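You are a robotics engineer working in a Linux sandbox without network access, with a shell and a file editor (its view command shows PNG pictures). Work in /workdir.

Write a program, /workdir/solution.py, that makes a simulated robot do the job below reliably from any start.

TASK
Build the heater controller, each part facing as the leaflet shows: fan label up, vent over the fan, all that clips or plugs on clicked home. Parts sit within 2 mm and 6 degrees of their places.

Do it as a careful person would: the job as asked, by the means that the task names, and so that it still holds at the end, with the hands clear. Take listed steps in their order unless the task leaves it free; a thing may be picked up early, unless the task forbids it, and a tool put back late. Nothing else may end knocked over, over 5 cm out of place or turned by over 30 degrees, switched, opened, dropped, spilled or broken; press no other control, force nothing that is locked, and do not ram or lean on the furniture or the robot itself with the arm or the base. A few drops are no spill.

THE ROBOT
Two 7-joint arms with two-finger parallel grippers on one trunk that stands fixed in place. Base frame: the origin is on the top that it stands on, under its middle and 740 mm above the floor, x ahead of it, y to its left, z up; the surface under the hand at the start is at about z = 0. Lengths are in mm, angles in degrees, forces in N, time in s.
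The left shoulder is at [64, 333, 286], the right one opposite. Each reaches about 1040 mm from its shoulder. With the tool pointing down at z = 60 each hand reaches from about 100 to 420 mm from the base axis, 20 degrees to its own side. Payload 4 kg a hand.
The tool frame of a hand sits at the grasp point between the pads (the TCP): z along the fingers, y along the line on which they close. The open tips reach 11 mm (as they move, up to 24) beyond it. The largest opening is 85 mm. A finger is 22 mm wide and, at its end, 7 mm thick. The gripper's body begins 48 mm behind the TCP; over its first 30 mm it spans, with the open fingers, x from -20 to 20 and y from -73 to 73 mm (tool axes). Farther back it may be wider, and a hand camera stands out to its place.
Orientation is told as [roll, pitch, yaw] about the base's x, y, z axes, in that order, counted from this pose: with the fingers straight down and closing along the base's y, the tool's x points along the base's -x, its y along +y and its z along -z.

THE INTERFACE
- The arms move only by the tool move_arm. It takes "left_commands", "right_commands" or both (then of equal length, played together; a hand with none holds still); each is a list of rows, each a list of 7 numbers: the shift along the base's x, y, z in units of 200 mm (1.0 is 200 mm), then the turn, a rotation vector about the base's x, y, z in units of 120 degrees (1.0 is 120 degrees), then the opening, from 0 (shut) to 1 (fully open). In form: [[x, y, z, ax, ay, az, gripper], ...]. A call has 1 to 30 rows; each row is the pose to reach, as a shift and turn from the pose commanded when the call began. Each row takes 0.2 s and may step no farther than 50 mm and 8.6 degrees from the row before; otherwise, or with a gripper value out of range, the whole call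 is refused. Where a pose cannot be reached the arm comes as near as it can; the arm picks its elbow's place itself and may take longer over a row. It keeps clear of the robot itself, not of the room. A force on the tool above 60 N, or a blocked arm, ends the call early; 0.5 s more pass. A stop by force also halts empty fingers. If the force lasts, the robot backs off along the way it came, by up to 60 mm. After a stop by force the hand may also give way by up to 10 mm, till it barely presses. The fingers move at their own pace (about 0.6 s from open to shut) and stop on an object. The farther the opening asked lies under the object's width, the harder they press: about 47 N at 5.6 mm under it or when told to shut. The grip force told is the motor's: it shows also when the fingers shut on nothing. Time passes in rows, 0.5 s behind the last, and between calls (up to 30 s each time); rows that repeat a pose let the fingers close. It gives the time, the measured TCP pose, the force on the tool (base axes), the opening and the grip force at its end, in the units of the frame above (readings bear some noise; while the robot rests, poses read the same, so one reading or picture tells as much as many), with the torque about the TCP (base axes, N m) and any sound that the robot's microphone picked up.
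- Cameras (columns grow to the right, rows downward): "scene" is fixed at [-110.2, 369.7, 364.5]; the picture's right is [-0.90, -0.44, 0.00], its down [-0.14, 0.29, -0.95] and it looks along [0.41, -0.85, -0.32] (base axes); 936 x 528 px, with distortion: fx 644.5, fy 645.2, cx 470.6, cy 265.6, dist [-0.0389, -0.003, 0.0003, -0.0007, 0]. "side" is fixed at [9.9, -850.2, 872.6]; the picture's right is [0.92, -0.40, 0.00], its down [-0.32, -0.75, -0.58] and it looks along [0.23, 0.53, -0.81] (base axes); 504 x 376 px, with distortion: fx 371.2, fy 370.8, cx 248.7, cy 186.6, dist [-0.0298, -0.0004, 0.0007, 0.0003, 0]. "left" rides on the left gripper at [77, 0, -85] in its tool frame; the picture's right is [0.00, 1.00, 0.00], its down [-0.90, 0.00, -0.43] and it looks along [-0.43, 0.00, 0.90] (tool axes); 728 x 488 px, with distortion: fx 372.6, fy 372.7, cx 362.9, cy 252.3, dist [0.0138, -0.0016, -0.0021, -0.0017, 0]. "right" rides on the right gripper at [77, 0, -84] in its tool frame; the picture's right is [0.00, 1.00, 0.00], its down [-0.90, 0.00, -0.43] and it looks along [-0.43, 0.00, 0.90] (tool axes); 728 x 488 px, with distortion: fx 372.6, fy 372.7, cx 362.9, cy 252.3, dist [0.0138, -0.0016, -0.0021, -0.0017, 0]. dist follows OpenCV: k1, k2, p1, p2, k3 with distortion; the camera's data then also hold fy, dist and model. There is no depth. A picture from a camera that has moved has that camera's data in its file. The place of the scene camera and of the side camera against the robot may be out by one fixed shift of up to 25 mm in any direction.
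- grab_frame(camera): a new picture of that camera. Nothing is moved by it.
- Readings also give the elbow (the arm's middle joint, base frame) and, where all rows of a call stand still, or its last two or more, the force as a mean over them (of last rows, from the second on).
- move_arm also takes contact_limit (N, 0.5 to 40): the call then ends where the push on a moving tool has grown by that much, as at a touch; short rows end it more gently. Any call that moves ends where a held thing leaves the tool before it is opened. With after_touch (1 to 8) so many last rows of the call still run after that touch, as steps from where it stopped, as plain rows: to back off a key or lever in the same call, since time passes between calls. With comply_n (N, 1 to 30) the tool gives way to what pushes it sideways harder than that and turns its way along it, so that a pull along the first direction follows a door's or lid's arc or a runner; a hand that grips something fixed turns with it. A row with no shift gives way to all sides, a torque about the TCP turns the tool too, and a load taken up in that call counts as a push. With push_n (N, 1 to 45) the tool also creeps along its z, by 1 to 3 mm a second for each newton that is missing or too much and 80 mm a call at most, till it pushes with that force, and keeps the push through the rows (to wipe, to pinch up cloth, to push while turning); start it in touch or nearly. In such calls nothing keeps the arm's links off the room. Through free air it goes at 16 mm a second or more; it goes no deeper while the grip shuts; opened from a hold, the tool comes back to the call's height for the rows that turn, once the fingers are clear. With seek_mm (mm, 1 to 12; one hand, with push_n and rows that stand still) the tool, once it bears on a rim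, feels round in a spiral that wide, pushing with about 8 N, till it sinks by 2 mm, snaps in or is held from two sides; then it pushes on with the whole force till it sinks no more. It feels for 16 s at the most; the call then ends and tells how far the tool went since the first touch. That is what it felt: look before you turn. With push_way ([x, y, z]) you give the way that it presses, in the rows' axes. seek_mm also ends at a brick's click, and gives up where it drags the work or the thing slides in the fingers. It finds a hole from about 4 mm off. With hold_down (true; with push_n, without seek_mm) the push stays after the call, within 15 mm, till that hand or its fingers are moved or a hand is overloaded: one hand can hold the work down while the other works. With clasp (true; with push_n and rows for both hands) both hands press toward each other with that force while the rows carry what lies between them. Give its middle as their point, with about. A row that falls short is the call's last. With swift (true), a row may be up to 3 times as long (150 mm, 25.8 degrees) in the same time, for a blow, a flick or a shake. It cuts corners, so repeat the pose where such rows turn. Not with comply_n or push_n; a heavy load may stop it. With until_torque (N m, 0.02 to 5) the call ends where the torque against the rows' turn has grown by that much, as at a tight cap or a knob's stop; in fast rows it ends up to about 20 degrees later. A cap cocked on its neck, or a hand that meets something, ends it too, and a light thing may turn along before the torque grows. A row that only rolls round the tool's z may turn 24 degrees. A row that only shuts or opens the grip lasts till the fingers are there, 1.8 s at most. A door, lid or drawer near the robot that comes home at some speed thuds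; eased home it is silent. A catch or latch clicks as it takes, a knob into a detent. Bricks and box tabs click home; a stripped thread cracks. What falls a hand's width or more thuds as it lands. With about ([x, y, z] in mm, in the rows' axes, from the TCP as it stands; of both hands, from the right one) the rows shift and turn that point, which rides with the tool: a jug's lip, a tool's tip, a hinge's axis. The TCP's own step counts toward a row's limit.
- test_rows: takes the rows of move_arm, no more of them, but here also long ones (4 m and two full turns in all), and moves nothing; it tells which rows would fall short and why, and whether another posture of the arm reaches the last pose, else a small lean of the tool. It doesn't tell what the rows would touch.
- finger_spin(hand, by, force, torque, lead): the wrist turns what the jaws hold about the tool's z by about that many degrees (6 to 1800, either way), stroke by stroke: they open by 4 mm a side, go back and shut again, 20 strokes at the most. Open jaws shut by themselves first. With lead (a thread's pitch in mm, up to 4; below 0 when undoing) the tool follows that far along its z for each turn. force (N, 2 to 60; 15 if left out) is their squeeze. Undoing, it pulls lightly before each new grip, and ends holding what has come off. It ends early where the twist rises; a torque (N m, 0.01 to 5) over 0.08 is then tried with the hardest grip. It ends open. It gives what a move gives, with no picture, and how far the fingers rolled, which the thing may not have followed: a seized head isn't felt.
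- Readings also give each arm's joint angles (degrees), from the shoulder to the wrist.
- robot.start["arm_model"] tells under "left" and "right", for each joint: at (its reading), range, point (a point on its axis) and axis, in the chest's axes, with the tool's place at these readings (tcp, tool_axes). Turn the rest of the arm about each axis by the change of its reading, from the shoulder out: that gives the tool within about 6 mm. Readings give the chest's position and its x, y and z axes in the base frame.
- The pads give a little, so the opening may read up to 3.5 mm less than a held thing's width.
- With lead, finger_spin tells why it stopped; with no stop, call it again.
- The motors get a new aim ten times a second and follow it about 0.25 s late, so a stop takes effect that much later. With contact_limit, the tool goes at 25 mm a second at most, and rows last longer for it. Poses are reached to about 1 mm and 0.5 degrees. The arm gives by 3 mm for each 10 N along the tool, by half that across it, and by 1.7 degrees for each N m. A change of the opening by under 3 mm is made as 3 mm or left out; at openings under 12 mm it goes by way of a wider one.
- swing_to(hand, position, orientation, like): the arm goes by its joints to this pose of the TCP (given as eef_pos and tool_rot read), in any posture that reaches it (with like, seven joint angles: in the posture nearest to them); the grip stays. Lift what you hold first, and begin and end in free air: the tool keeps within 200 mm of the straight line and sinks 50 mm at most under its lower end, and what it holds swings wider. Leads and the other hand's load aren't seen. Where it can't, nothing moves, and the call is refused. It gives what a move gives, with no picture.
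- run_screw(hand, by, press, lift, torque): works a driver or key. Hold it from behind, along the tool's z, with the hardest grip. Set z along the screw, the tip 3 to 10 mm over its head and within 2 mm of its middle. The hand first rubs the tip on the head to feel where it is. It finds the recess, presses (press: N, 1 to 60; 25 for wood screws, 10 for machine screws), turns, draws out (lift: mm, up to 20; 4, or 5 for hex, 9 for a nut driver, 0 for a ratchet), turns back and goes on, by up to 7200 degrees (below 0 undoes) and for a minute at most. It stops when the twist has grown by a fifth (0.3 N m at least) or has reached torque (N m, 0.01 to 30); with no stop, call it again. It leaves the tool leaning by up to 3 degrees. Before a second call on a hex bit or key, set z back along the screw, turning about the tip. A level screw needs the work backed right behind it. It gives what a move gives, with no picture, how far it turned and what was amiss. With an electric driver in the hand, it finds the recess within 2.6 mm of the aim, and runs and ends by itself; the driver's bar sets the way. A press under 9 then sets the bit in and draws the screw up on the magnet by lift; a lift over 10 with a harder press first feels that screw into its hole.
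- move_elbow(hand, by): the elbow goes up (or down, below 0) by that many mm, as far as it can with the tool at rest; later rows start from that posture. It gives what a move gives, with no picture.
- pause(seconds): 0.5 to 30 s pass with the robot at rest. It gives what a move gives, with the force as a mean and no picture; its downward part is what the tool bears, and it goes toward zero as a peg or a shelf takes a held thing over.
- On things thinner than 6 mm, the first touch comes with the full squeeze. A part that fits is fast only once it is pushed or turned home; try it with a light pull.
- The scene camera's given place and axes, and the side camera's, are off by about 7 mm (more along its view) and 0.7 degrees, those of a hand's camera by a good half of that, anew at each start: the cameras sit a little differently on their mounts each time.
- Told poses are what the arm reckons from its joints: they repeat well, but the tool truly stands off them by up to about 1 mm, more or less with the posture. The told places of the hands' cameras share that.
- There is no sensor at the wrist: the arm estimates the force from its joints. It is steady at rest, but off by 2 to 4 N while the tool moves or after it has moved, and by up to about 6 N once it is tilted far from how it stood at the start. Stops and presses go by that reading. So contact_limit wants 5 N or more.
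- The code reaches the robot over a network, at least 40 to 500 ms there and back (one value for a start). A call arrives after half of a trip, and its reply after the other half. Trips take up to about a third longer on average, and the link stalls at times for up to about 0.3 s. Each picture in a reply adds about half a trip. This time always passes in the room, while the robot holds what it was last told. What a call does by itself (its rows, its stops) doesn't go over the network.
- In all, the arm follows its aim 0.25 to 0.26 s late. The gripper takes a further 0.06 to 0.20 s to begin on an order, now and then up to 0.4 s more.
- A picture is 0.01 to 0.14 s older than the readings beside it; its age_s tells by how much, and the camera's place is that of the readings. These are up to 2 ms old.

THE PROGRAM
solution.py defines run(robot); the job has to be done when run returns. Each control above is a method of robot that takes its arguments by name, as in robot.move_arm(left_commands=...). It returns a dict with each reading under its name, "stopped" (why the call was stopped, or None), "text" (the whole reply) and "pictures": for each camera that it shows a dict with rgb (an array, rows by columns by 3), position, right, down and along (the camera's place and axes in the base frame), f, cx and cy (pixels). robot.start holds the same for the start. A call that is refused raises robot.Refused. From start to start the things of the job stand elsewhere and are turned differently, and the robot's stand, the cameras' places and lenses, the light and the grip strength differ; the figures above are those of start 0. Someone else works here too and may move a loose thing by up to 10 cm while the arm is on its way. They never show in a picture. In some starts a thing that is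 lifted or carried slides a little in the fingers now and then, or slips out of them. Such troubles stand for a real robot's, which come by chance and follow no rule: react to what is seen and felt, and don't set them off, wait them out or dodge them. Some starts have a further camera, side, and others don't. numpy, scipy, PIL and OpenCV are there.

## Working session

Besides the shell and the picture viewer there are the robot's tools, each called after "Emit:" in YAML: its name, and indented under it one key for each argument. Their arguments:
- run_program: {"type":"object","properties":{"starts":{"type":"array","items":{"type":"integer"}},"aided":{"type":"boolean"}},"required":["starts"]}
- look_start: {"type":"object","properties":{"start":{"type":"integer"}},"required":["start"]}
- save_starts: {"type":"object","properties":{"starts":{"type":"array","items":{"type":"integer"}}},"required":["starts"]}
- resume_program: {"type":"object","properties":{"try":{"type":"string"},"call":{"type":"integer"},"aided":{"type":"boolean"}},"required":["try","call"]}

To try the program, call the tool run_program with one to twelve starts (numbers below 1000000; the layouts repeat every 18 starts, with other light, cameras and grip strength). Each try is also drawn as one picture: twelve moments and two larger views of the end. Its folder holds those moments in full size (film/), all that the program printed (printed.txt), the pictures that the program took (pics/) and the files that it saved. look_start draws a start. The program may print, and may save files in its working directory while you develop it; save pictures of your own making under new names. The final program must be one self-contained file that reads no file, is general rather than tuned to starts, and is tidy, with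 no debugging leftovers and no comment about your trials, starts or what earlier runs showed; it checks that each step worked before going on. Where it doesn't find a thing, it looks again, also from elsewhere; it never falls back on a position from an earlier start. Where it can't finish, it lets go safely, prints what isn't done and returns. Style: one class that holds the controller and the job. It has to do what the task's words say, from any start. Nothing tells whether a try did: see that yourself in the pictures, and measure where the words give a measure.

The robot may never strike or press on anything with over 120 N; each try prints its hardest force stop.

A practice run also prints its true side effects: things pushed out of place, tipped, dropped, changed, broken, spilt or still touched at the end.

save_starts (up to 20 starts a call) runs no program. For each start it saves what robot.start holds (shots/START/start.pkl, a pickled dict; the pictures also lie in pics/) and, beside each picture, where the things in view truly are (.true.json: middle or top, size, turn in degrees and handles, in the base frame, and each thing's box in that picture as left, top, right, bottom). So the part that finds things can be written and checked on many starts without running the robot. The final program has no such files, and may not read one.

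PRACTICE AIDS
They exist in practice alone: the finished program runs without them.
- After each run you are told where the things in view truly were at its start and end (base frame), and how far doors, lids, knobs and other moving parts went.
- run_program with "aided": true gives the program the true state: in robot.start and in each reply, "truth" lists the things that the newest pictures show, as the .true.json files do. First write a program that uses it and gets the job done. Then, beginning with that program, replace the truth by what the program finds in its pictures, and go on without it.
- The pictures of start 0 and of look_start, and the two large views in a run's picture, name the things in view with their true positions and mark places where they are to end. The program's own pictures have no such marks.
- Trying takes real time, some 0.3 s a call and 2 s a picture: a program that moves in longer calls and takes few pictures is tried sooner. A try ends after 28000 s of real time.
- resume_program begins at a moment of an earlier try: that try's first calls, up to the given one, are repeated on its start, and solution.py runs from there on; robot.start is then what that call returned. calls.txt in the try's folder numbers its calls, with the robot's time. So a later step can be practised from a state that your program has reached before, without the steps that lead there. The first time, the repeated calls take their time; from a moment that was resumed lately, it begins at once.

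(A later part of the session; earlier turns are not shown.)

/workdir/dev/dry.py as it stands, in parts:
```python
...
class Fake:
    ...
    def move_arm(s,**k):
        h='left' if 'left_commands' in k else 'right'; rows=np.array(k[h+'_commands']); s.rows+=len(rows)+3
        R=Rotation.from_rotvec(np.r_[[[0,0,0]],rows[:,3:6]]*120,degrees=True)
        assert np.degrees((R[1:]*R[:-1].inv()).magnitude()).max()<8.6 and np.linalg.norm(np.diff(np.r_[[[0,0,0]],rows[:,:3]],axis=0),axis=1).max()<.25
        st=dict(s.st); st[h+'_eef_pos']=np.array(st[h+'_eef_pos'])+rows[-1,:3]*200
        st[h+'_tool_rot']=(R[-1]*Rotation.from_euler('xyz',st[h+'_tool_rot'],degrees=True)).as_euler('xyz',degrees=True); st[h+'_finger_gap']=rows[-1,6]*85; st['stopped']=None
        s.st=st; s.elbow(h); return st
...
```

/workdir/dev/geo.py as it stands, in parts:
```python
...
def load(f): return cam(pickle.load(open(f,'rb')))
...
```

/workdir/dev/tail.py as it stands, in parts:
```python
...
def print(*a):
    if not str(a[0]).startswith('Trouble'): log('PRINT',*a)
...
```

Emit:
run_program:
  starts: [300,301,302,303,304,305,306,307,308,309,310,314]

```text
start 300: the program ran to its end; ended at 1196 s after 910 calls; force stops 0; side effects: none; picture: runs/032_start300/film.png
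truly, at the start (base frame, mm): controller base middle [205.0, 6.0, 13.0], turned -86.0 degrees; controller board middle [248.0, 180.0, 17.0], turned -75.0 degrees; cooling fan middle [257.0, -382.0, 10.0], turned -139.0 degrees; power module middle [26.0, -231.0, 11.0], turned -100.0 degrees; humidity sensor middle [91.0, -70.0, 12.0], turned -133.0 degrees; board spacer middle [112.0, 207.0, 5.0], turned -91.0 degrees; board spacer middle [147.0, -135.0, 5.0], turned 63.0 degrees; board spacer middle [352.0, 222.0, 5.0], turned -51.0 degrees; board spacer middle [167.0, 163.0, 5.0], turned 35.0 degrees; board clip middle [325.0, -172.0, 6.0], turned -74.0 degrees; board clip middle [281.0, 298.0, 6.0], turned -73.0 degrees; board clip middle [43.0, 189.0, 6.0], turned -109.0 degrees; board clip middle [173.0, 282.0, 6.0], turned -128.0 degrees; relay middle [373.0, -29.0, 8.0], turned -144.0 degrees; relay middle [344.0, -94.0, 8.0], turned -125.0 degrees; radio module middle [335.0, 89.0, 9.0], turned -20.0 degrees
truly, at the end (base frame, mm): controller base middle [206.0, 10.0, 13.0], turned -86.0 degrees; controller board middle [204.0, 37.0, 19.0], turned -86.0 degrees; cooling fan middle [236.0, -48.0, 15.0], turned -176.0 degrees; power module middle [180.0, -39.0, 16.0], turned -86.0 degrees; humidity sensor middle [181.0, -67.0, 17.0], turned -86.0 degrees; board spacer middle [229.0, -6.0, 10.0], turned -65.0 degrees; board spacer middle [186.0, -9.0, 10.0], turned 67.0 degrees; board clip middle [180.0, 81.0, 23.0], turned -24.0 degrees; board clip middle [222.0, 84.0, 23.0], turned -85.0 degrees; board clip middle [228.0, -6.0, 23.0], turned -135.0 degrees; board clip middle [186.0, -9.0, 23.0], turned -95.0 degrees; relay middle [204.0, 46.0,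 28.0], turned -85.0 degrees; relay middle [202.0, 66.0, 28.0], turned -86.0 degrees; radio module middle [205.0, 25.0, 25.0], turned -86.0 degrees; terminal plug middle [206.0, 7.0, 28.0], turned -86.0 degrees; controller hood middle [206.0, 10.0, 32.0], turned -86.0 degrees
The heater controller is built.

start 301: the program ran to its end; ended at 1101 s after 925 calls; force stops 0; side effects: none; picture: runs/032_start301/film.png
truly, at the start (base frame, mm): controller base middle [235.0, -423.0, 13.0], turned -93.0 degrees; controller board middle [340.0, -231.0, 17.0], turned -90.0 degrees; cooling fan middle [6.0, -551.0, 10.0], turned -135.0 degrees; power module middle [180.0, -635.0, 11.0], turned 40.0 degrees; humidity sensor middle [301.0, -548.0, 12.0], turned -24.0 degrees; board spacer middle [61.0, -570.0, 5.0], turned -94.0 degrees; board spacer middle [316.0, -100.0, 5.0], turned -112.0 degrees; board spacer middle [276.0, -98.0, 5.0], turned 166.0 degrees; board spacer middle [377.0, -407.0, 5.0], turned -171.0 degrees; board clip middle [418.0, -380.0, 6.0], turned 155.0 degrees; board clip middle [97.0, 21.0, 6.0], turned -89.0 degrees; board clip middle [272.0, -298.0, 6.0], turned -10.0 degrees; board clip middle [377.0, -78.0, 6.0], turned -89.0 degrees; relay middle [195.0, -248.0, 8.0], turned 26.0 degrees; relay middle [402.0, -170.0, 8.0], turned -78.0 degrees; radio module middle [265.0, -229.0, 9.0], turned 68.0 degrees
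truly, at the end (base frame, mm): controller base middle [233.0, -421.0, 13.0], turned -94.0 degrees; controller board middle [234.0, -393.0, 19.0], turned -94.0 degrees; cooling fan middle [255.0, -482.0, 15.0], turned -94.0 degrees; power module middle [200.0, -466.0, 16.0], turned 86.0 degrees; humidity sensor middle [198.0, -494.0, 17.0], turned -94.0 degrees; board spacer middle [253.0, -439.0, 10.0], turned -49.0 degrees; board spacer middle [211.0, -437.0, 10.0], turned 159.0 degrees; board clip middle [253.0, -440.0, 23.0], turned -120.0 degrees; board clip middle [217.0, -347.0, 23.0], turned 13.0 degrees; relay middle [235.0, -384.0, 28.0], turned 86.0 degrees; relay middle [236.0, -364.0, 28.0], turned -94.0 degrees; radio module middle [234.0, -405.0, 25.0], turned -94.0 degrees; terminal plug middle [232.0, -424.0, 26.0], turned -94.0 degrees; controller hood middle [233.0, -421.0, 32.0], turned -94.0 degrees; display module middle [233.0, -421.0, 58.0], turned -94.0 degrees; red control knob middle [199.0, -481.0, 56.0], turned -5.0 degrees
The heater controller is built.

start 302: the program ran to its end; ended at 1421 s after 924 calls; force stops 0; side effects: none; picture: runs/032_start302/film.png
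truly, at the start (base frame, mm): controller base middle [333.0, -422.0, 13.0], turned -85.0 degrees; controller board middle [434.0, -245.0, 17.0], turned -102.0 degrees; cooling fan middle [72.0, -651.0, 10.0], turned -45.0 degrees; power module middle [52.0, -569.0, 11.0], turned -170.0 degrees; humidity sensor middle [235.0, -832.0, 12.0], turned 49.0 degrees; board spacer middle [175.0, -405.0, 5.0], turned -104.0 degrees; board spacer middle [191.0, -288.0, 5.0], turned -112.0 degrees; board spacer middle [152.0, -176.0, 5.0], turned -179.0 degrees; board spacer middle [460.0, -158.0, 5.0], turned -49.0 degrees; board clip middle [233.0, -258.0, 6.0], turned 86.0 degrees; board clip middle [127.0, -568.0, 6.0], turned 104.0 degrees; board clip middle [456.0, -340.0, 6.0], turned -157.0 degrees; board clip middle [265.0, -78.0, 6.0], turned 86.0 degrees; relay middle [295.0, -241.0, 8.0], turned -35.0 degrees; relay middle [359.0, -49.0, 8.0], turned -62.0 degrees; radio module middle [61.0, -224.0, 9.0], turned 53.0 degrees
truly, at the end (base frame, mm): controller base middle [336.0, -422.0, 13.0], turned -86.0 degrees; controller board middle [334.0, -395.0, 19.0], turned -86.0 degrees; cooling fan middle [366.0, -479.0, 15.0], turned 4.0 degrees; power module middle [309.0, -472.0, 16.0], turned -86.0 degrees; humidity sensor middle [311.0, -500.0, 17.0], turned 94.0 degrees; board spacer middle [316.0, -441.0, 10.0], turned -129.0 degrees; board clip middle [309.0, -351.0, 23.0], turned 168.0 degrees; board clip middle [358.0, -438.0, 23.0], turned -153.0 degrees; relay middle [332.0, -366.0, 28.0], turned -86.0 degrees; relay middle [333.0, -386.0, 28.0], turned 95.0 degrees; terminal plug middle [336.0, -425.0, 26.0], turned -86.0 degrees; controller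 hood middle [336.0, -422.0, 32.0], turned -86.0 degrees; display module middle [336.0, -422.0, 57.0], turned -86.0 degrees; red control knob middle [310.0, -486.0, 56.0], turned 108.0 degrees; red control knob middle [301.0, -363.0, 56.0], turned 78.0 degrees; ball cage middle [275.0, 715.0, 7.0], turned -80.0 degrees
Trouble with the spacer: the right arm was stopped: stopped in row 1 (right hand): the held thing left the tool; the commanded pose is now the measured one.
The heater controller is built.

start 303: the program ran to its end; ended at 1303 s after 868 calls; force stops 0; side effects: none; picture: runs/032_start303/film.png
truly, at the start (base frame, mm): controller base middle [299.0, -466.0, 13.0], turned -89.0 degrees; controller board middle [387.0, -207.0, 17.0], turned -87.0 degrees; cooling fan middle [137.0, -488.0, 10.0], turned 1.0 degrees; power module middle [54.0, -548.0, 11.0], turned -34.0 degrees; humidity sensor middle [279.0, -828.0, 12.0], turned 7.0 degrees; board spacer middle [309.0, -38.0, 5.0], turned 99.0 degrees; board spacer middle [456.0, -241.0, 5.0], turned 92.0 degrees; board spacer middle [312.0, -196.0, 5.0], turned -115.0 degrees; board spacer middle [154.0, -265.0, 5.0], turned 77.0 degrees; board clip middle [496.0, -216.0, 6.0], turned 111.0 degrees; board clip middle [281.0, -256.0, 6.0], turned 137.0 degrees; board clip middle [252.0, -301.0, 6.0], turned 14.0 degrees; board clip middle [237.0, -348.0, 6.0], turned 7.0 degrees; relay middle [463.0, -393.0, 8.0], turned -85.0 degrees; relay middle [531.0, -173.0, 8.0], turned 11.0 degrees; radio module middle [229.0, -102.0, 9.0], turned 111.0 degrees
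truly, at the end (base frame, mm): controller base middle [298.0, -471.0, 13.0], turned -89.0 degrees; controller board middle [298.0, -443.0, 19.0], turned -89.0 degrees; humidity sensor middle [270.0, -547.0, 17.0], turned 91.0 degrees; board spacer middle [276.0, -399.0, 10.0], turned 25.0 degrees; board spacer middle [318.0, -398.0, 10.0], turned 61.0 degrees; board spacer middle [320.0, -488.0, 10.0], turned 157.0 degrees; board spacer middle [277.0, -489.0, 10.0], turned -20.0 degrees; board clip middle [318.0, -398.0, 23.0], turned 67.0 degrees; board clip middle [276.0, -399.0, 23.0], turned 94.0 degrees; board clip middle [320.0, -488.0, 23.0], turned -29.0 degrees; board clip middle [278.0, -489.0, 23.0], turned 24.0 degrees; relay middle [298.0, -434.0, 28.0], turned -88.0 degrees; relay middle [298.0, -415.0, 28.0], turned -89.0 degrees; radio module middle [298.0, -455.0, 25.0], turned -89.0 degrees; terminal plug middle [299.0, -474.0, 27.0], turned -90.0 degrees; controller hood middle [298.0, -471.0, 32.0], turned -89.0 degrees
Trouble with the spacer: the fingers did not close on it.
The heater controller is built.

start 304: the program ran to its end; ended at 1272 s after 892 calls; force stops 0; side effects: none; picture: runs/032_start304/film.png
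truly, at the start (base frame, mm): controller base middle [330.0, 38.0, 13.0], turned -90.0 degrees; controller board middle [375.0, 200.0, 17.0], turned -90.0 degrees; cooling fan middle [262.0, -133.0, 10.0], turned -157.0 degrees; power module middle [83.0, 78.0, 11.0], turned 78.0 degrees; humidity sensor middle [268.0, -276.0, 12.0], turned -119.0 degrees; board spacer middle [207.0, -19.0, 5.0], turned 43.0 degrees; board spacer middle [515.0, 375.0, 5.0], turned -142.0 degrees; board spacer middle [219.0, 127.0, 5.0], turned 57.0 degrees; board spacer middle [344.0, 386.0, 5.0], turned 35.0 degrees; board clip middle [322.0, 217.0, 6.0], turned -142.0 degrees; board clip middle [435.0, -8.0, 6.0], turned 172.0 degrees; board clip middle [154.0, 69.0, 6.0], turned 11.0 degrees; board clip middle [236.0, 204.0, 6.0], turned 20.0 degrees; relay middle [436.0, 108.0, 8.0], turned -150.0 degrees; relay middle [271.0, 329.0, 8.0], turned 168.0 degrees; radio module middle [269.0, 267.0, 9.0], turned -57.0 degrees
truly, at the end (base frame, mm): controller base middle [329.0, 39.0, 13.0], turned -89.0 degrees; controller board middle [329.0, 67.0, 19.0], turned -89.0 degrees; cooling fan middle [357.0, -20.0, 15.0], turned -179.0 degrees; power module middle [300.0, -9.0, 16.0], turned 91.0 degrees; humidity sensor middle [301.0, -37.0, 17.0], turned -89.0 degrees; board spacer middle [309.0, 22.0, 10.0], turned 158.0 degrees; board clip middle [349.0, 112.0, 23.0], turned -157.0 degrees; board clip middle [351.0, 22.0, 23.0], turned -173.0 degrees; board clip middle [307.0, 112.0, 23.0], turned 41.0 degrees; board clip middle [309.0, 22.0, 23.0], turned 6.0 degrees; relay middle [328.0, 96.0, 28.0], turned -89.0 degrees; relay middle [329.0, 76.0, 28.0], turned 91.0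 degrees; radio module middle [329.0, 55.0, 25.0], turned -89.0 degrees; terminal plug middle [329.0, 37.0, 26.0], turned -89.0 degrees; controller hood middle [329.0, 39.0, 32.0], turned -89.0 degrees; display module middle [329.0, 39.0, 57.0], turned -89.0 degrees
The heater controller is built.

start 305: the program ran to its end; ended at 1757 s after 1489 calls; force stops 0; side effects: none; picture: runs/032_start305/film.png
truly, at the start (base frame, mm): controller base middle [308.0, 131.0, 13.0], turned -135.0 degrees; controller board middle [461.0, 224.0, 17.0], turned -142.0 degrees; cooling fan middle [97.0, 90.0, 10.0], turned -70.0 degrees; power module middle [106.0, -7.0, 11.0], turned 49.0 degrees; humidity sensor middle [142.0, 271.0, 12.0], turned 37.0 degrees; board spacer middle [596.0, 391.0, 5.0], turned -14.0 degrees; board spacer middle [440.0, 300.0, 5.0], turned -83.0 degrees; board spacer middle [385.0, 322.0, 5.0], turned -141.0 degrees; board spacer middle [486.0, 474.0, 5.0], turned -21.0 degrees; board clip middle [417.0, 357.0, 6.0], turned -97.0 degrees; board clip middle [345.0, 7.0, 6.0], turned 67.0 degrees; board clip middle [175.0, 129.0, 6.0], turned 17.0 degrees; board clip middle [631.0, 162.0, 6.0], turned 114.0 degrees; relay middle [633.0, 241.0, 8.0], turned 26.0 degrees; relay middle [454.0, 79.0, 8.0], turned -55.0 degrees; radio module middle [310.0, 335.0, 9.0], turned 80.0 degrees
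truly, at the end (base frame, mm): controller base middle [308.0, 129.0, 13.0], turned -136.0 degrees; controller board middle [329.0, 149.0, 19.0], turned -135.0 degrees; cooling fan middle [284.0, 70.0, 15.0], turned -136.0 degrees; power module middle [254.0, 118.0, 16.0], turned 44.0 degrees; humidity sensor middle [233.0, 98.0, 17.0], turned 44.0 degrees; board spacer middle [311.0, 102.0, 10.0], turned -119.0 degrees; board spacer middle [282.0, 133.0, 10.0], turned 174.0 degrees; board clip middle [375.0, 165.0, 23.0], turned -128.0 degrees; board clip middle [346.0, 195.0, 23.0], turned 51.0 degrees; board clip middle [311.0, 102.0, 23.0], turned 2.0 degrees; board clip middle [281.0, 132.0, 23.0], turned 68.0 degrees; relay middle [349.0, 170.0, 28.0], turned -135.0 degrees; relay middle [335.0, 156.0, 28.0], turned -135.0 degrees; radio module middle [320.0, 141.0, 25.0], turned -135.0 degrees; terminal plug middle [307.0, 128.0, 26.0], turned -135.0 degrees; controller hood middle [308.0, 129.0, 32.0], turned -136.0 degrees
Trouble with the relay: the left arm was stopped: stopped in row 5 (left hand): the held thing left the tool; the commanded pose is now the measured one.
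Trouble with the hood: the right arm was stopped: stopped in row 1 (right hand): the held thing left the tool; the commanded pose is now the measured one.
Trouble with the hood: the right arm was stopped: stopped in row 4 (right hand): the held thing left the tool; the commanded pose is now the measured one.
Trouble with the hood: the right arm was stopped: stopped in row 6 (right hand): the held thing left the tool; the commanded pose is now the measured one.
Trouble with the hood: the right arm was stopped: stopped in row 2 (right hand): the held thing left the tool; the commanded pose is now the measured one.
Trouble with the hood: the right arm was stopped: stopped in row 4 (right hand): the held thing left the tool; the commanded pose is now the measured one.
The heater controller is built.

start 306: the program ran to its end; ended at 1206 s after 940 calls; force stops 1, the hardest at 60 N; side effects: none; picture: runs/032_start306/film.png
truly, at the start (base frame, mm): controller base middle [325.0, -390.0, 13.0], turned -90.0 degrees; controller board middle [357.0, -176.0, 17.0], turned -94.0 degrees; cooling fan middle [287.0, -604.0, 10.0], turned 165.0 degrees; power module middle [398.0, -587.0, 11.0], turned 98.0 degrees; humidity sensor middle [200.0, -419.0, 12.0], turned 145.0 degrees; board spacer middle [180.0, -357.0, 5.0], turned -125.0 degrees; board spacer middle [241.0, -295.0, 5.0], turned 35.0 degrees; board spacer middle [442.0, -153.0, 5.0], turned 76.0 degrees; board spacer middle [237.0, -369.0, 5.0], turned -38.0 degrees; board clip middle [105.0, -433.0, 6.0], turned 68.0 degrees; board clip middle [174.0, -30.0, 6.0], turned 100.0 degrees; board clip middle [231.0, -215.0, 6.0], turned -161.0 degrees; board clip middle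 [448.0, -340.0, 6.0], turned -82.0 degrees; relay middle [190.0, -317.0, 8.0], turned 30.0 degrees; relay middle [410.0, -396.0, 8.0], turned -135.0 degrees; radio module middle [425.0, -93.0, 9.0], turned 17.0 degrees
truly, at the end (base frame, mm): controller base middle [329.0, -391.0, 13.0], turned -91.0 degrees; controller board middle [329.0, -364.0, 19.0], turned -91.0 degrees; cooling fan middle [354.0, -450.0, 15.0], turned 179.0 degrees; power module middle [298.0, -438.0, 16.0], turned 90.0 degrees; humidity sensor middle [298.0, -466.0, 17.0], turned 89.0 degrees; board spacer middle [308.0, -408.0, 10.0], turned -111.0 degrees; board spacer middle [308.0, -318.0, 10.0], turned -43.0 degrees; board spacer middle [351.0, -319.0, 10.0], turned 62.0 degrees; board spacer middle [350.0, -408.0, 10.0], turned -38.0 degrees; board clip middle [350.0, -318.0, 23.0], turned 40.0 degrees; board clip middle [308.0, -318.0, 23.0], turned -162.0 degrees; board clip middle [350.0, -408.0, 23.0], turned -98.0 degrees; relay middle [329.0, -335.0, 28.0], turned -91.0 degrees; relay middle [329.0, -354.0, 28.0], turned -91.0 degrees; radio module middle [329.0, -376.0, 25.0], turned -91.0 degrees; terminal plug middle [329.0, -394.0, 26.0], turned -90.0 degrees
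The heater controller is built.

start 307: the program ran to its end; ended at 1084 s after 858 calls; force stops 0; side effects: none; picture: runs/032_start307/film.png
truly, at the start (base frame, mm): controller base middle [268.0, -426.0, 13.0], turned -148.0 degrees; controller board middle [353.0, -237.0, 17.0], turned -88.0 degrees; cooling fan middle [132.0, -600.0, 10.0], turned 119.0 degrees; power module middle [119.0, -703.0, 11.0], turned 101.0 degrees; humidity sensor middle [149.0, -789.0, 12.0], turned -120.0 degrees; board spacer middle [377.0, -116.0, 5.0], turned 52.0 degrees; board spacer middle [167.0, -96.0, 5.0], turned -11.0 degrees; board spacer middle [409.0, -72.0, 5.0], turned 123.0 degrees; board spacer middle [259.0, -170.0, 5.0], turned 91.0 degrees; board clip middle [242.0, -220.0, 6.0], turned -142.0 degrees; board clip middle [422.0, -145.0, 6.0], turned -74.0 degrees; board clip middle [347.0, -68.0, 6.0], turned -115.0 degrees; board clip middle [479.0, -124.0, 6.0], turned -149.0 degrees; relay middle [192.0, -244.0, 8.0], turned 119.0 degrees; relay middle [617.0, -140.0, 8.0], turned 83.0 degrees; radio module middle [246.0, -262.0, 9.0], turned -99.0 degrees
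truly, at the end (base frame, mm): controller base middle [272.0, -424.0, 13.0], turned -149.0 degrees; controller board middle [296.0, -410.0, 19.0], turned -149.0 degrees; cooling fan middle [235.0, -477.0, 15.0], turned 121.0 degrees; power module middle [216.0, -422.0, 16.0], turned -149.0 degrees; humidity sensor middle [192.0, -437.0, 17.0], turned -149.0 degrees; board spacer middle [345.0, -405.0, 10.0], turned 6.0 degrees; board spacer middle [323.0, -369.0, 10.0], turned 45.0 degrees; board spacer middle [247.0, -415.0, 10.0], turned 34.0 degrees; board clip middle [246.0, -415.0, 23.0], turned 159.0 degrees; board clip middle [324.0, -369.0, 23.0], turned -118.0 degrees; board clip middle [345.0, -405.0, 23.0], turned -174.0 degrees; relay middle [321.0, -395.0, 28.0], turned -149.0 degrees; relay middle [304.0, -405.0, 28.0], turned -150.0 degrees; radio module middle [286.0, -416.0, 25.0], turned -149.0 degrees; terminal plug middle [270.0, -425.0, 26.0], turned 31.0 degrees; controller hood middle [272.0, -424.0, 32.0], turned -149.0 degrees
The heater controller is built.

start 308: the program ran to its end; ended at 1393 s after 1149 calls; force stops 0; side effects: none; picture: runs/032_start308/film.png
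truly, at the start (base frame, mm): controller base middle [207.0, 114.0, 13.0], turned -139.0 degrees; controller board middle [400.0, 256.0, 17.0], turned -145.0 degrees; cooling fan middle [152.0, 352.0, 10.0], turned -52.0 degrees; power module middle [-8.0, -88.0, 11.0], turned 170.0 degrees; humidity sensor middle [33.0, 109.0, 12.0], turned 141.0 degrees; board spacer middle [235.0, 329.0, 5.0], turned -17.0 degrees; board spacer middle [99.0, 273.0, 5.0], turned 47.0 degrees; board spacer middle [610.0, 258.0, 5.0], turned -169.0 degrees; board spacer middle [540.0, 165.0, 5.0], turned 115.0 degrees; board clip middle [351.0, 321.0, 6.0], turned -56.0 degrees; board clip middle [95.0, 47.0, 6.0], turned 17.0 degrees; board clip middle [461.0, 215.0, 6.0], turned 69.0 degrees; board clip middle [255.0, 248.0, 6.0], turned -138.0 degrees; relay middle [456.0, 447.0, 8.0], turned 141.0 degrees; relay middle [296.0, 416.0, 8.0], turned 70.0 degrees; radio module middle [619.0, 130.0, 9.0], turned 64.0 degrees
truly, at the end (base frame, mm): controller base middle [208.0, 118.0, 13.0], turned -139.0 degrees; controller board middle [229.0, 136.0, 19.0], turned -139.0 degrees; cooling fan middle [181.0, 59.0, 15.0], turned -49.0 degrees; power module middle [153.0, 110.0, 16.0], turned -139.0 degrees; humidity sensor middle [132.0, 91.0, 17.0], turned -139.0 degrees; board spacer middle [277.0, 150.0, 10.0], turned -19.0 degrees; board spacer middle [182.0, 123.0, 10.0], turned 118.0 degrees; board spacer middle [250.0, 181.0, 10.0], turned 126.0 degrees; board clip middle [209.0, 91.0, 23.0], turned -120.0 degrees; board clip middle [182.0, 122.0, 23.0], turned -2.0 degrees; board clip middle [277.0, 150.0, 23.0], turned 78.0 degrees; board clip middle [249.0, 181.0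, 23.0], turned -143.0 degrees; relay middle [251.0, 155.0, 28.0], turned -139.0 degrees; relay middle [236.0, 143.0, 28.0], turned 41.0 degrees; radio module middle [220.0, 129.0, 25.0], turned -139.0 degrees; terminal plug middle [206.0, 116.0, 26.0], turned -139.0 degrees
The heater controller is built.

start 309: the program ran to its end; ended at 1441 s after 1090 calls; force stops 0; side effects: none; picture: runs/032_start309/film.png
truly, at the start (base frame, mm): controller base middle [179.0, 121.0, 13.0], turned 61.0 degrees; controller board middle [433.0, 204.0, 17.0], turned -94.0 degrees; cooling fan middle [357.0, 65.0, 10.0], turned -6.0 degrees; power module middle [116.0, -32.0, 11.0], turned 95.0 degrees; humidity sensor middle [175.0, -85.0, 12.0], turned 167.0 degrees; board spacer middle [248.0, 258.0, 5.0], turned 135.0 degrees; board spacer middle [213.0, 482.0, 5.0], turned 81.0 degrees; board spacer middle [469.0, 344.0, 5.0], turned -28.0 degrees; board spacer middle [313.0, 200.0, 5.0], turned -43.0 degrees; board clip middle [461.0, 400.0, 6.0], turned -39.0 degrees; board clip middle [218.0, -22.0, 6.0], turned -73.0 degrees; board clip middle [493.0, 89.0, 6.0], turned 113.0 degrees; board clip middle [404.0, 372.0, 6.0], turned -87.0 degrees; relay middle [218.0, 360.0, 8.0], turned -115.0 degrees; relay middle [440.0, -42.0, 8.0], turned 70.0 degrees; radio module middle [280.0, 305.0, 9.0], turned -164.0 degrees
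truly, at the end (base frame, mm): controller base middle [178.0, 127.0, 13.0], turned 61.0 degrees; controller board middle [164.0, 103.0, 19.0], turned 61.0 degrees; cooling fan middle [183.0, 191.0, 15.0], turned 61.0 degrees; power module middle [226.0, 154.0, 16.0], turned 61.0 degrees; humidity sensor middle [240.0, 179.0, 17.0], turned -119.0 degrees; board spacer middle [161.0, 53.0, 10.0], turned 129.0 degrees; board spacer middle [167.0, 152.0, 10.0], turned -53.0 degrees; board spacer middle [204.0, 132.0, 10.0], turned -98.0 degrees; board spacer middle [124.0, 73.0, 10.0], turned -38.0 degrees; board clip middle [161.0, 53.0, 23.0], turned -114.0 degrees; board clip middle [167.0, 152.0, 23.0], turned -38.0 degrees; board clip middle [204.0, 132.0, 23.0], turned 144.0 degrees; board clip middle [124.0, 73.0, 23.0], turned -161.0 degrees; relay middle [150.0, 78.0, 28.0], turned 61.0 degrees; relay middle [160.0, 95.0, 28.0], turned 61.0 degrees; radio module middle [170.0, 114.0, 25.0], turned 61.0 degrees
Trouble with the clip: it has slid in the fingers.
Trouble with the clip: it has slid in the fingers.
Trouble with the plug: the right arm was stopped: stopped in row 11 (right hand): the held thing left the tool; the commanded pose is now the measured one.
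Trouble with the plug: the right arm was stopped: stopped in row 10 (right hand): the held thing left the tool; the commanded pose is now the measured one.
The heater controller is built.

start 310: the program ran to its end; ended at 1203 s after 989 calls; force stops 0; side effects: none; picture: runs/032_start310/film.png
truly, at the start (base frame, mm): controller base middle [325.0, -290.0, 13.0], turned -90.0 degrees; controller board middle [409.0, -103.0, 17.0], turned -96.0 degrees; cooling fan middle [102.0, -437.0, 10.0], turned -139.0 degrees; power module middle [205.0, -382.0, 11.0], turned -151.0 degrees; humidity sensor middle [158.0, -604.0, 12.0], turned 48.0 degrees; board spacer middle [272.0, -148.0, 5.0], turned -145.0 degrees; board spacer middle [392.0, -10.0, 5.0], turned 122.0 degrees; board spacer middle [10.0, -82.0, 5.0], turned 51.0 degrees; board spacer middle [429.0, -19.0, 5.0], turned 151.0 degrees; board clip middle [353.0, 13.0, 6.0], turned -111.0 degrees; board clip middle [126.0, -218.0, 6.0], turned 142.0 degrees; board clip middle [514.0, -4.0, 6.0], turned -70.0 degrees; board clip middle [550.0, 20.0, 6.0], turned -87.0 degrees; relay middle [216.0, -93.0, 8.0], turned -134.0 degrees; relay middle [180.0, -297.0, 8.0], turned 100.0 degrees; radio module middle [473.0, -107.0, 9.0], turned 8.0 degrees
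truly, at the end (base frame, mm): controller base middle [326.0, -291.0, 13.0], turned -90.0 degrees; controller board middle [326.0, -263.0, 19.0], turned -90.0 degrees; cooling fan middle [353.0, -350.0, 15.0], turned 0.0 degrees; power module middle [296.0, -338.0, 16.0], turned -89.0 degrees; humidity sensor middle [296.0, -366.0, 17.0], turned 90.0 degrees; relay middle [326.0, -234.0, 28.0], turned -90.0 degrees; relay middle [326.0, -254.0, 28.0], turned -90.0 degrees; radio module middle [326.0, -275.0, 25.0], turned -90.0 degrees; controller hood middle [326.0, -291.0, 32.0], turned -90.0 degrees; display module middle [326.0, -291.0, 58.0], turned -90.0 degrees; red control knob middle [296.0, -229.0, 56.0], turned 112.0 degrees; red control knob middle [296.0, -353.0, 56.0], turned 26.0 degrees; race disc middle [275.0, 730.0, 7.0], turned -90.0 degrees; ball cage middle [275.0, 865.0, 7.0], turned -80.0 degrees; desiccant pod middle [385.0, 875.0, 20.0], turned -90.0 degrees; ball holder middle [415.0, 750.0, 4.0], turned -90.0 degrees
The heater controller is built.

start 314: the program ran to its end; ended at 988 s after 875 calls; force stops 0; side effects: none; picture: runs/032_start314/film.png
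truly, at the start (base frame, mm): controller base middle [328.0, 135.0, 13.0], turned -134.0 degrees; controller board middle [477.0, 230.0, 17.0], turned -135.0 degrees; cooling fan middle [107.0, 86.0, 10.0], turned 98.0 degrees; power module middle [167.0, 142.0, 11.0], turned -151.0 degrees; humidity sensor middle [154.0, 208.0, 12.0], turned 147.0 degrees; board spacer middle [562.0, 334.0, 5.0], turned 11.0 degrees; board spacer middle [561.0, 404.0, 5.0], turned 75.0 degrees; board spacer middle [365.0, 390.0, 5.0], turned 68.0 degrees; board spacer middle [193.0, 301.0, 5.0], turned 88.0 degrees; board clip middle [499.0, 394.0, 6.0], turned 53.0 degrees; board clip middle [375.0, 355.0, 6.0], turned -146.0 degrees; board clip middle [492.0, 517.0, 6.0], turned 158.0 degrees; board clip middle [445.0, 342.0, 6.0], turned 158.0 degrees; relay middle [223.0, 392.0, 8.0], turned -132.0 degrees; relay middle [430.0, 276.0, 8.0], turned 143.0 degrees; radio module middle [197.0, 240.0, 9.0], turned -84.0 degrees
truly, at the end (base frame, mm): controller base middle [329.0, 136.0, 13.0], turned -135.0 degrees; controller board middle [348.0, 156.0, 19.0], turned -135.0 degrees; cooling fan middle [306.0, 76.0, 15.0], turned 45.0 degrees; power module middle [275.0, 124.0, 16.0], turned -135.0 degrees; humidity sensor middle [255.0, 104.0, 17.0], turned -135.0 degrees; board spacer middle [302.0, 138.0, 10.0], turned -19.0 degrees; board spacer middle [365.0, 203.0, 10.0], turned 44.0 degrees; board spacer middle [332.0, 109.0, 10.0], turned 24.0 degrees; board spacer middle [395.0, 173.0, 10.0], turned 58.0 degrees; board clip middle [365.0, 203.0, 23.0], turned 23.0 degrees; board clip middle [395.0, 173.0, 23.0], turned -176.0 degrees; board clip middle [302.0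, 139.0, 23.0], turned 128.0 degrees; board clip middle [332.0, 109.0, 23.0], turned 114.0 degrees; relay middle [369.0, 176.0, 28.0], turned -134.0 degrees; relay middle [355.0, 162.0, 28.0], turned -134.0 degrees; radio module middle [340.0, 147.0, 25.0], turned -135.0 degrees
The heater controller is built.
```

```bash
cd /workdir; ls runs/032_start300 runs/032_start300/film; ls runs/032_start300/pics | wc -l;  ls runs/032_start300/pics | tail -4; head -3 runs/032_start300/calls.txt; python3 -c "
import cv2; print(cv2.imread('runs/032_start300/film.png').shape)"
```

```text
runs/032_start300:
calls.txt
film
film.png
pics
printed.txt
solution.py

runs/032_start300/film:
00_0s.png
01_35s.png
02_99s.png
03_141s.png
04_196s.png
05_274s.png
06_424s.png
07_588s.png
08_763s.png
09_900s.png
10_1054s.png
11_1196s.png
176
945_right.json
945_right.png
963_right.json
963_right.png
1 1.2 s move_arm
2 2.8 s move_arm
3 3.7 s move_arm
(1000, 1280, 3)
```

View /workdir/runs/032_start300/film.png

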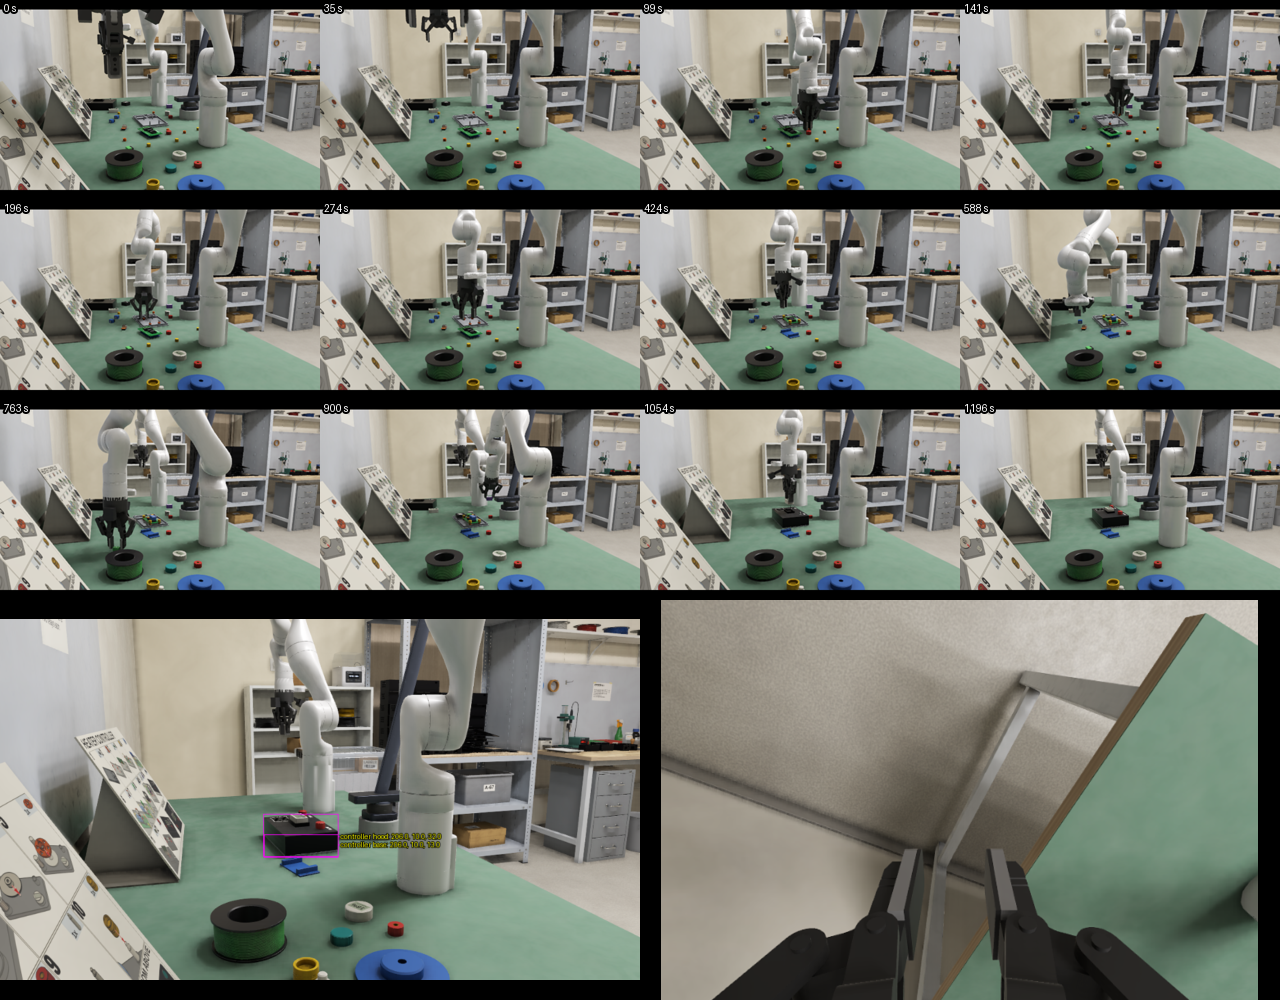

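```bash
cd /workdir && awk '$2>745 && $2<900 {printf "%s:%s:%s ", $1,$2,substr($4,1,2)}' runs/032_start300/calls.txt; echo; ls runs/032_start300/pics/*.png | sed 's/.*\///' | tail -32 | tr '\n' ' '; cat runs/032_start300/pics/963_right.json | cut -c1-500; grep -h -A14 "== plug" runs/030_start2*/log.txt runs/028_start*/log.txt | grep "push.*snap" | cut -c1-200
```

```text
557:746.2:mo 558:748.2:mo 559:751.0:mo 560:752.8:mo 561:756.5:mo 562:757.7:pa 563:758.0:gr 564:760.3:mo 565:762.5:mo 566:763.9:mo 567:765.2:mo 568:766.7:mo 569:768.0:mo 570:768.2:te 571:771.7:mo 572:773.0:mo 573:774.2:pa 574:774.5:gr 575:776.6:mo 576:778.0:mo 577:779.3:mo 578:780.6:mo 579:781.9:mo 580:782.8:mo 581:783.7:mo 582:784.6:mo 583:785.5:mo 584:786.5:mo 585:787.4:mo 586:788.3:mo 587:789.8:mo 588:790.9:mo 589:792.1:pa 590:792.3:gr 591:794.8:mo 592:810.2:sw 593:810.5:te 594:810.8:te 595:814.1:mo 596:815.3:pa 597:815.5:gr 598:816.9:mo 599:819.0:mo 600:820.3:mo 601:822.0:mo 602:823.1:mo 603:823.4:te 604:826.7:mo 605:827.9:pa 606:828.1:gr 607:830.1:mo 608:831.4:mo 609:832.7:mo 610:834.0:mo 611:835.4:mo 612:836.3:mo 613:837.2:mo 614:838.1:mo 615:839.0:mo 616:839.9:mo 617:840.8:mo 618:841.9:mo 619:843.5:mo 620:844.6:mo 621:845.8:pa 622:846.0:gr 623:846.7:te 624:847.0:te 625:849.1:mo 626:850.3:pa 627:850.5:gr 628:851.6:mo 629:853.7:mo 630:855.0:mo 631:856.3:mo 632:857.6:mo 633:859.3:mo 634:860.5:mo 635:860.7:te 636:863.6:mo 637:864.8:pa 638:865.0:gr 639:868.0:mo 640:869.3:mo 641:870.6:mo 642:871.9:mo 643:872.9:mo 644:873.8:mo 645:874.7:mo 646:875.6:mo 647:876.5:mo 648:877.4:mo 649:878.4:mo 650:879.9:mo 651:881.0:mo 652:882.2:pa 653:882.4:gr 654:883.7:te 655:884.1:te 656:888.2:mo 657:889.4:pa 658:889.6:gr 659:890.7:mo 660:892.8:mo 661:894.1:mo 662:895.4:mo 663:896.7:mo 664:898.5:mo 665:899.7:mo 666:899.9:te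 
552_right.png 572_right.png 583_left.png 594_left.png 611_left.png 623_left.png 639_left.png 647_left.png 656_left.png 672_left.png 677_left.png 689_left.png 704_left.png 709_left.png 721_left.png 735_left.png 746_left.png 763_left.png 773_right.png 778_right.png 788_right.png 808_right.png 833_right.png 845_right.png 863_right.png 868_right.png 879_right.png 891_right.png 911_right.png 934_right.png 945_right.png 963_right.png {"position": [276.1, -72.3, 188.7], "right": [-0.1934, -0.9812, -0.0019], "down": [-0.778, 0.1521, 0.6095], "along": [-0.5977, 0.1194, -0.7927], "f": 372.6, "cx": 362.9, "cy": 252.3, "fy": 372.7, "dist": [0.0138, -0.0016, -0.0021, -0.0017, 0], "model": "radial", "age_s": 0.021}
  push [ 0.25 -0.41] 7.3:-0 6.1:3 5.1:7 4.6:11 3.4:15 2.6:19 -0.2:16<snap> | left [ 0.05 -0.01 -0.49] [-1.  1.  2.] 
  push [ 0.12 -0.16] 8.0:0 6.4:2 5.4:4 4.7:7 4.3:10(-1,-4) 4.0:14(-1,-5) 3.2:16(-1,-4) 2.8:19(-2,-5) 2.2:22(-2,-4) 2.0:24(-2,-5) -1.3:22<snap> | left [ 0.22  0.44 -1.18] [0. 0. 3.] 
  push [-0.64  0.03] 7.7:1 6.5:4 5.4:7 4.6:12 3.4:17 2.9:20 -0.5:17<snap> | left [-0.04  0.13 -0.53] [-1. -1.  3.] 
  push [0.17 0.17] 7.1:3 5.9:4 4.8:8 4.3:12 3.8:16 2.4:20 1.8:23 -1.1:20<snap> | left [-0.53 -0.33 -0.82] [-0. -2. -0.] 
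  push [-0.02  0.34] 6.9:-0 5.9:2 5.0:6 4.5:11 3.2:14 2.4:19 -1.0:16<snap> | left [ 0.18  0.54 -0.95] [ 2. -1.  0.] 
  push [-0.04 -0.24] 7.4:-0 6.4:3 5.5:8 5.1:10 4.1:12 3.0:16 -0.1:15<snap> | left [-0.04 -1.04 -0.11] [2. 0. 0.] 
  push [-0.03 -0.64] 7.3:-1 6.0:2 4.9:5 4.2:8 2.9:12 2.5:16 -0.6:14<snap> | left [ 0.67 -1.04 -0.36] [2. 0. 1.] 
  push [ 0.18 -0.16] 7.8:1 6.9:5 6.1:10 5.5:15(-2,4) 5.2:17(-5,2) 4.2:18 3.3:24(-4,2) 0.0:20<snap> | left [ 0.28 -0.46  0.11] [-1.  2.  2.] 
  push [ 0.08 -0.07] 7.4:-0 6.5:2 5.3:5 4.9:8 4.5:11 3.4:14 3.0:16(-3,-3) 2.4:20(-2,-4) 1.9:21 -1.2:20<snap> | left [ 0.18  0.33 -1.21] [1. 0. 2.] 
  push [-0.23 -0.05] 8.5:4 7.7:9 6.8:11 5.6:16 3.3:13<snap> | left [-1.13  0.75  3.06] [-1.  0.  0.] 
  push [ 0.36 -0.16] 8.1:2 7.1:5 6.0:8 5.6:13 4.6:17 4.1:21 3.4:24 0.3:21<snap> | left [ 0.66 -0.56  0.39] [2. 0. 1.] 
```

```bash
cd /workdir && python3 - <<'E'
import cv2,numpy as np
ims=[]
for n in ('623_left','639_left','656_left','672_left'):
    im=cv2.imread(f'runs/032_start300/pics/{n}.png'); ims.append(cv2.resize(im[130:410,220:510],None,fx=2.2,fy=2.2,interpolation=cv2.INTER_CUBIC))
cv2.imwrite('/tmp/a.png',np.vstack([np.hstack(ims[:2]),np.hstack(ims[2:])]))
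E
python3 -c "
import json; d=json.load(open('/workdir/shots/0/pics/000_scene.true.json')) if __import__('os').path.exists('/workdir/shots/0/pics/000_scene.true.json') else None; print(str(d)[:400])"
```

```text
{'time_s': 0.0, 'things': [{'name': 'controller base', 'centre': [325.0, -390.0, 13.0], 'size': [187.0, 119.0, 25.0], 'yaw': -90.0, 'tilt': 0, 'foot_top_z': [0.0, 25.0], 'box': [349, 270, 487, 333]}, {'name': 'controller board', 'centre': [357.0, -176.0, 17.0], 'size': [104.0, 56.0, 9.0], 'yaw': -94.0, 'tilt': 0, 'foot_top_z': [13.0, 22.0], 'box': [256, 327, 353, 373]}, {'name': 'cooling fan', 'ce
```

View /tmp/a.png

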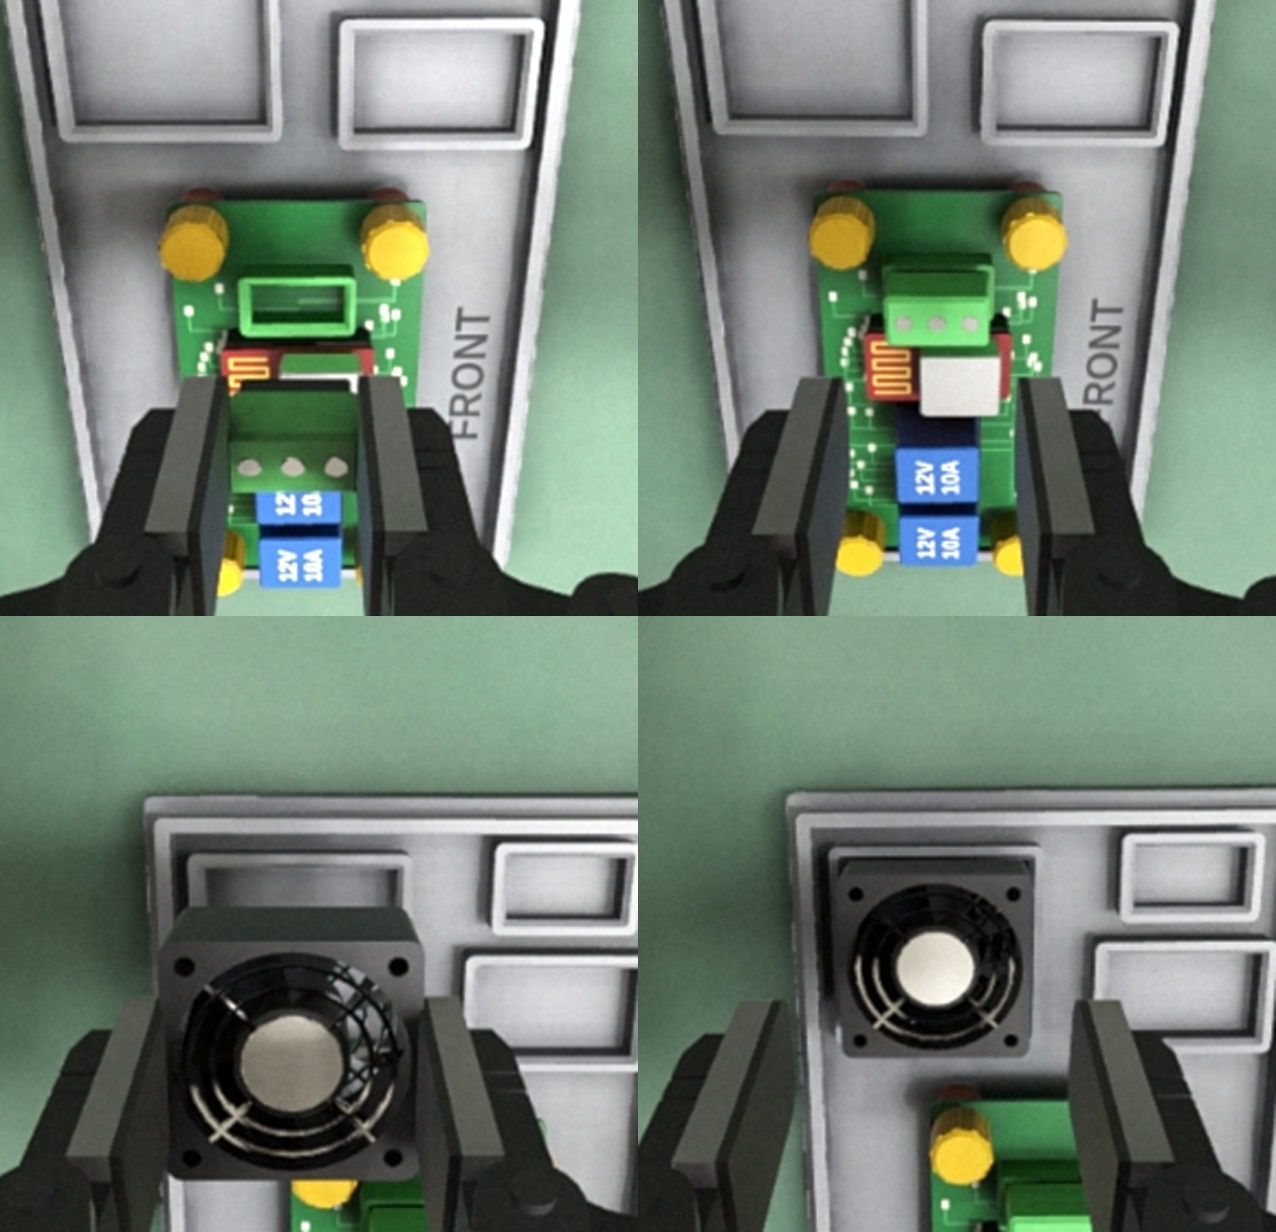

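```bash
cd /workdir && cat > solution.py <<'E'
import numpy as np
def show(r):
    for t in (r.get('truth') or []):
        if isinstance(t, dict) and any(k in t['name'] for k in ('plug','relay','controller board')): print('  ', t['name'], t['centre'], t['size'], t['tilt'], t['foot_top_z'])
def go(robot, d, g, n=1, **o):
    r = robot.move_arm(left_commands=[[*(np.array(d)*(k+1)/n/200), 0, 0, 0, g] for k in range(n)], **o)
    print(r['left_eef_pos'], r['left_force'], r['left_finger_gap'], r.get('heard'), r['stopped']); return r
def run(robot):
    r = robot.pause(seconds=.5); print(r['left_eef_pos'], r['left_tool_rot'], r['left_finger_gap'])
    g = robot.grab_frame(camera='left'); show(g)
    go(robot, (0,0,0), 0, 4); r = go(robot, (0,0,-30), 0, 3)
    for k in range(14):
        r = go(robot, (0,0,-2), 0)
        if r['left_force'][2] > 42 or r['stopped']: break
    go(robot, (0,0,50), 0, 3); go(robot, (0,0,0), .5, 4); show(robot.grab_frame(camera='left'))
E
```

```text
(no output)
```

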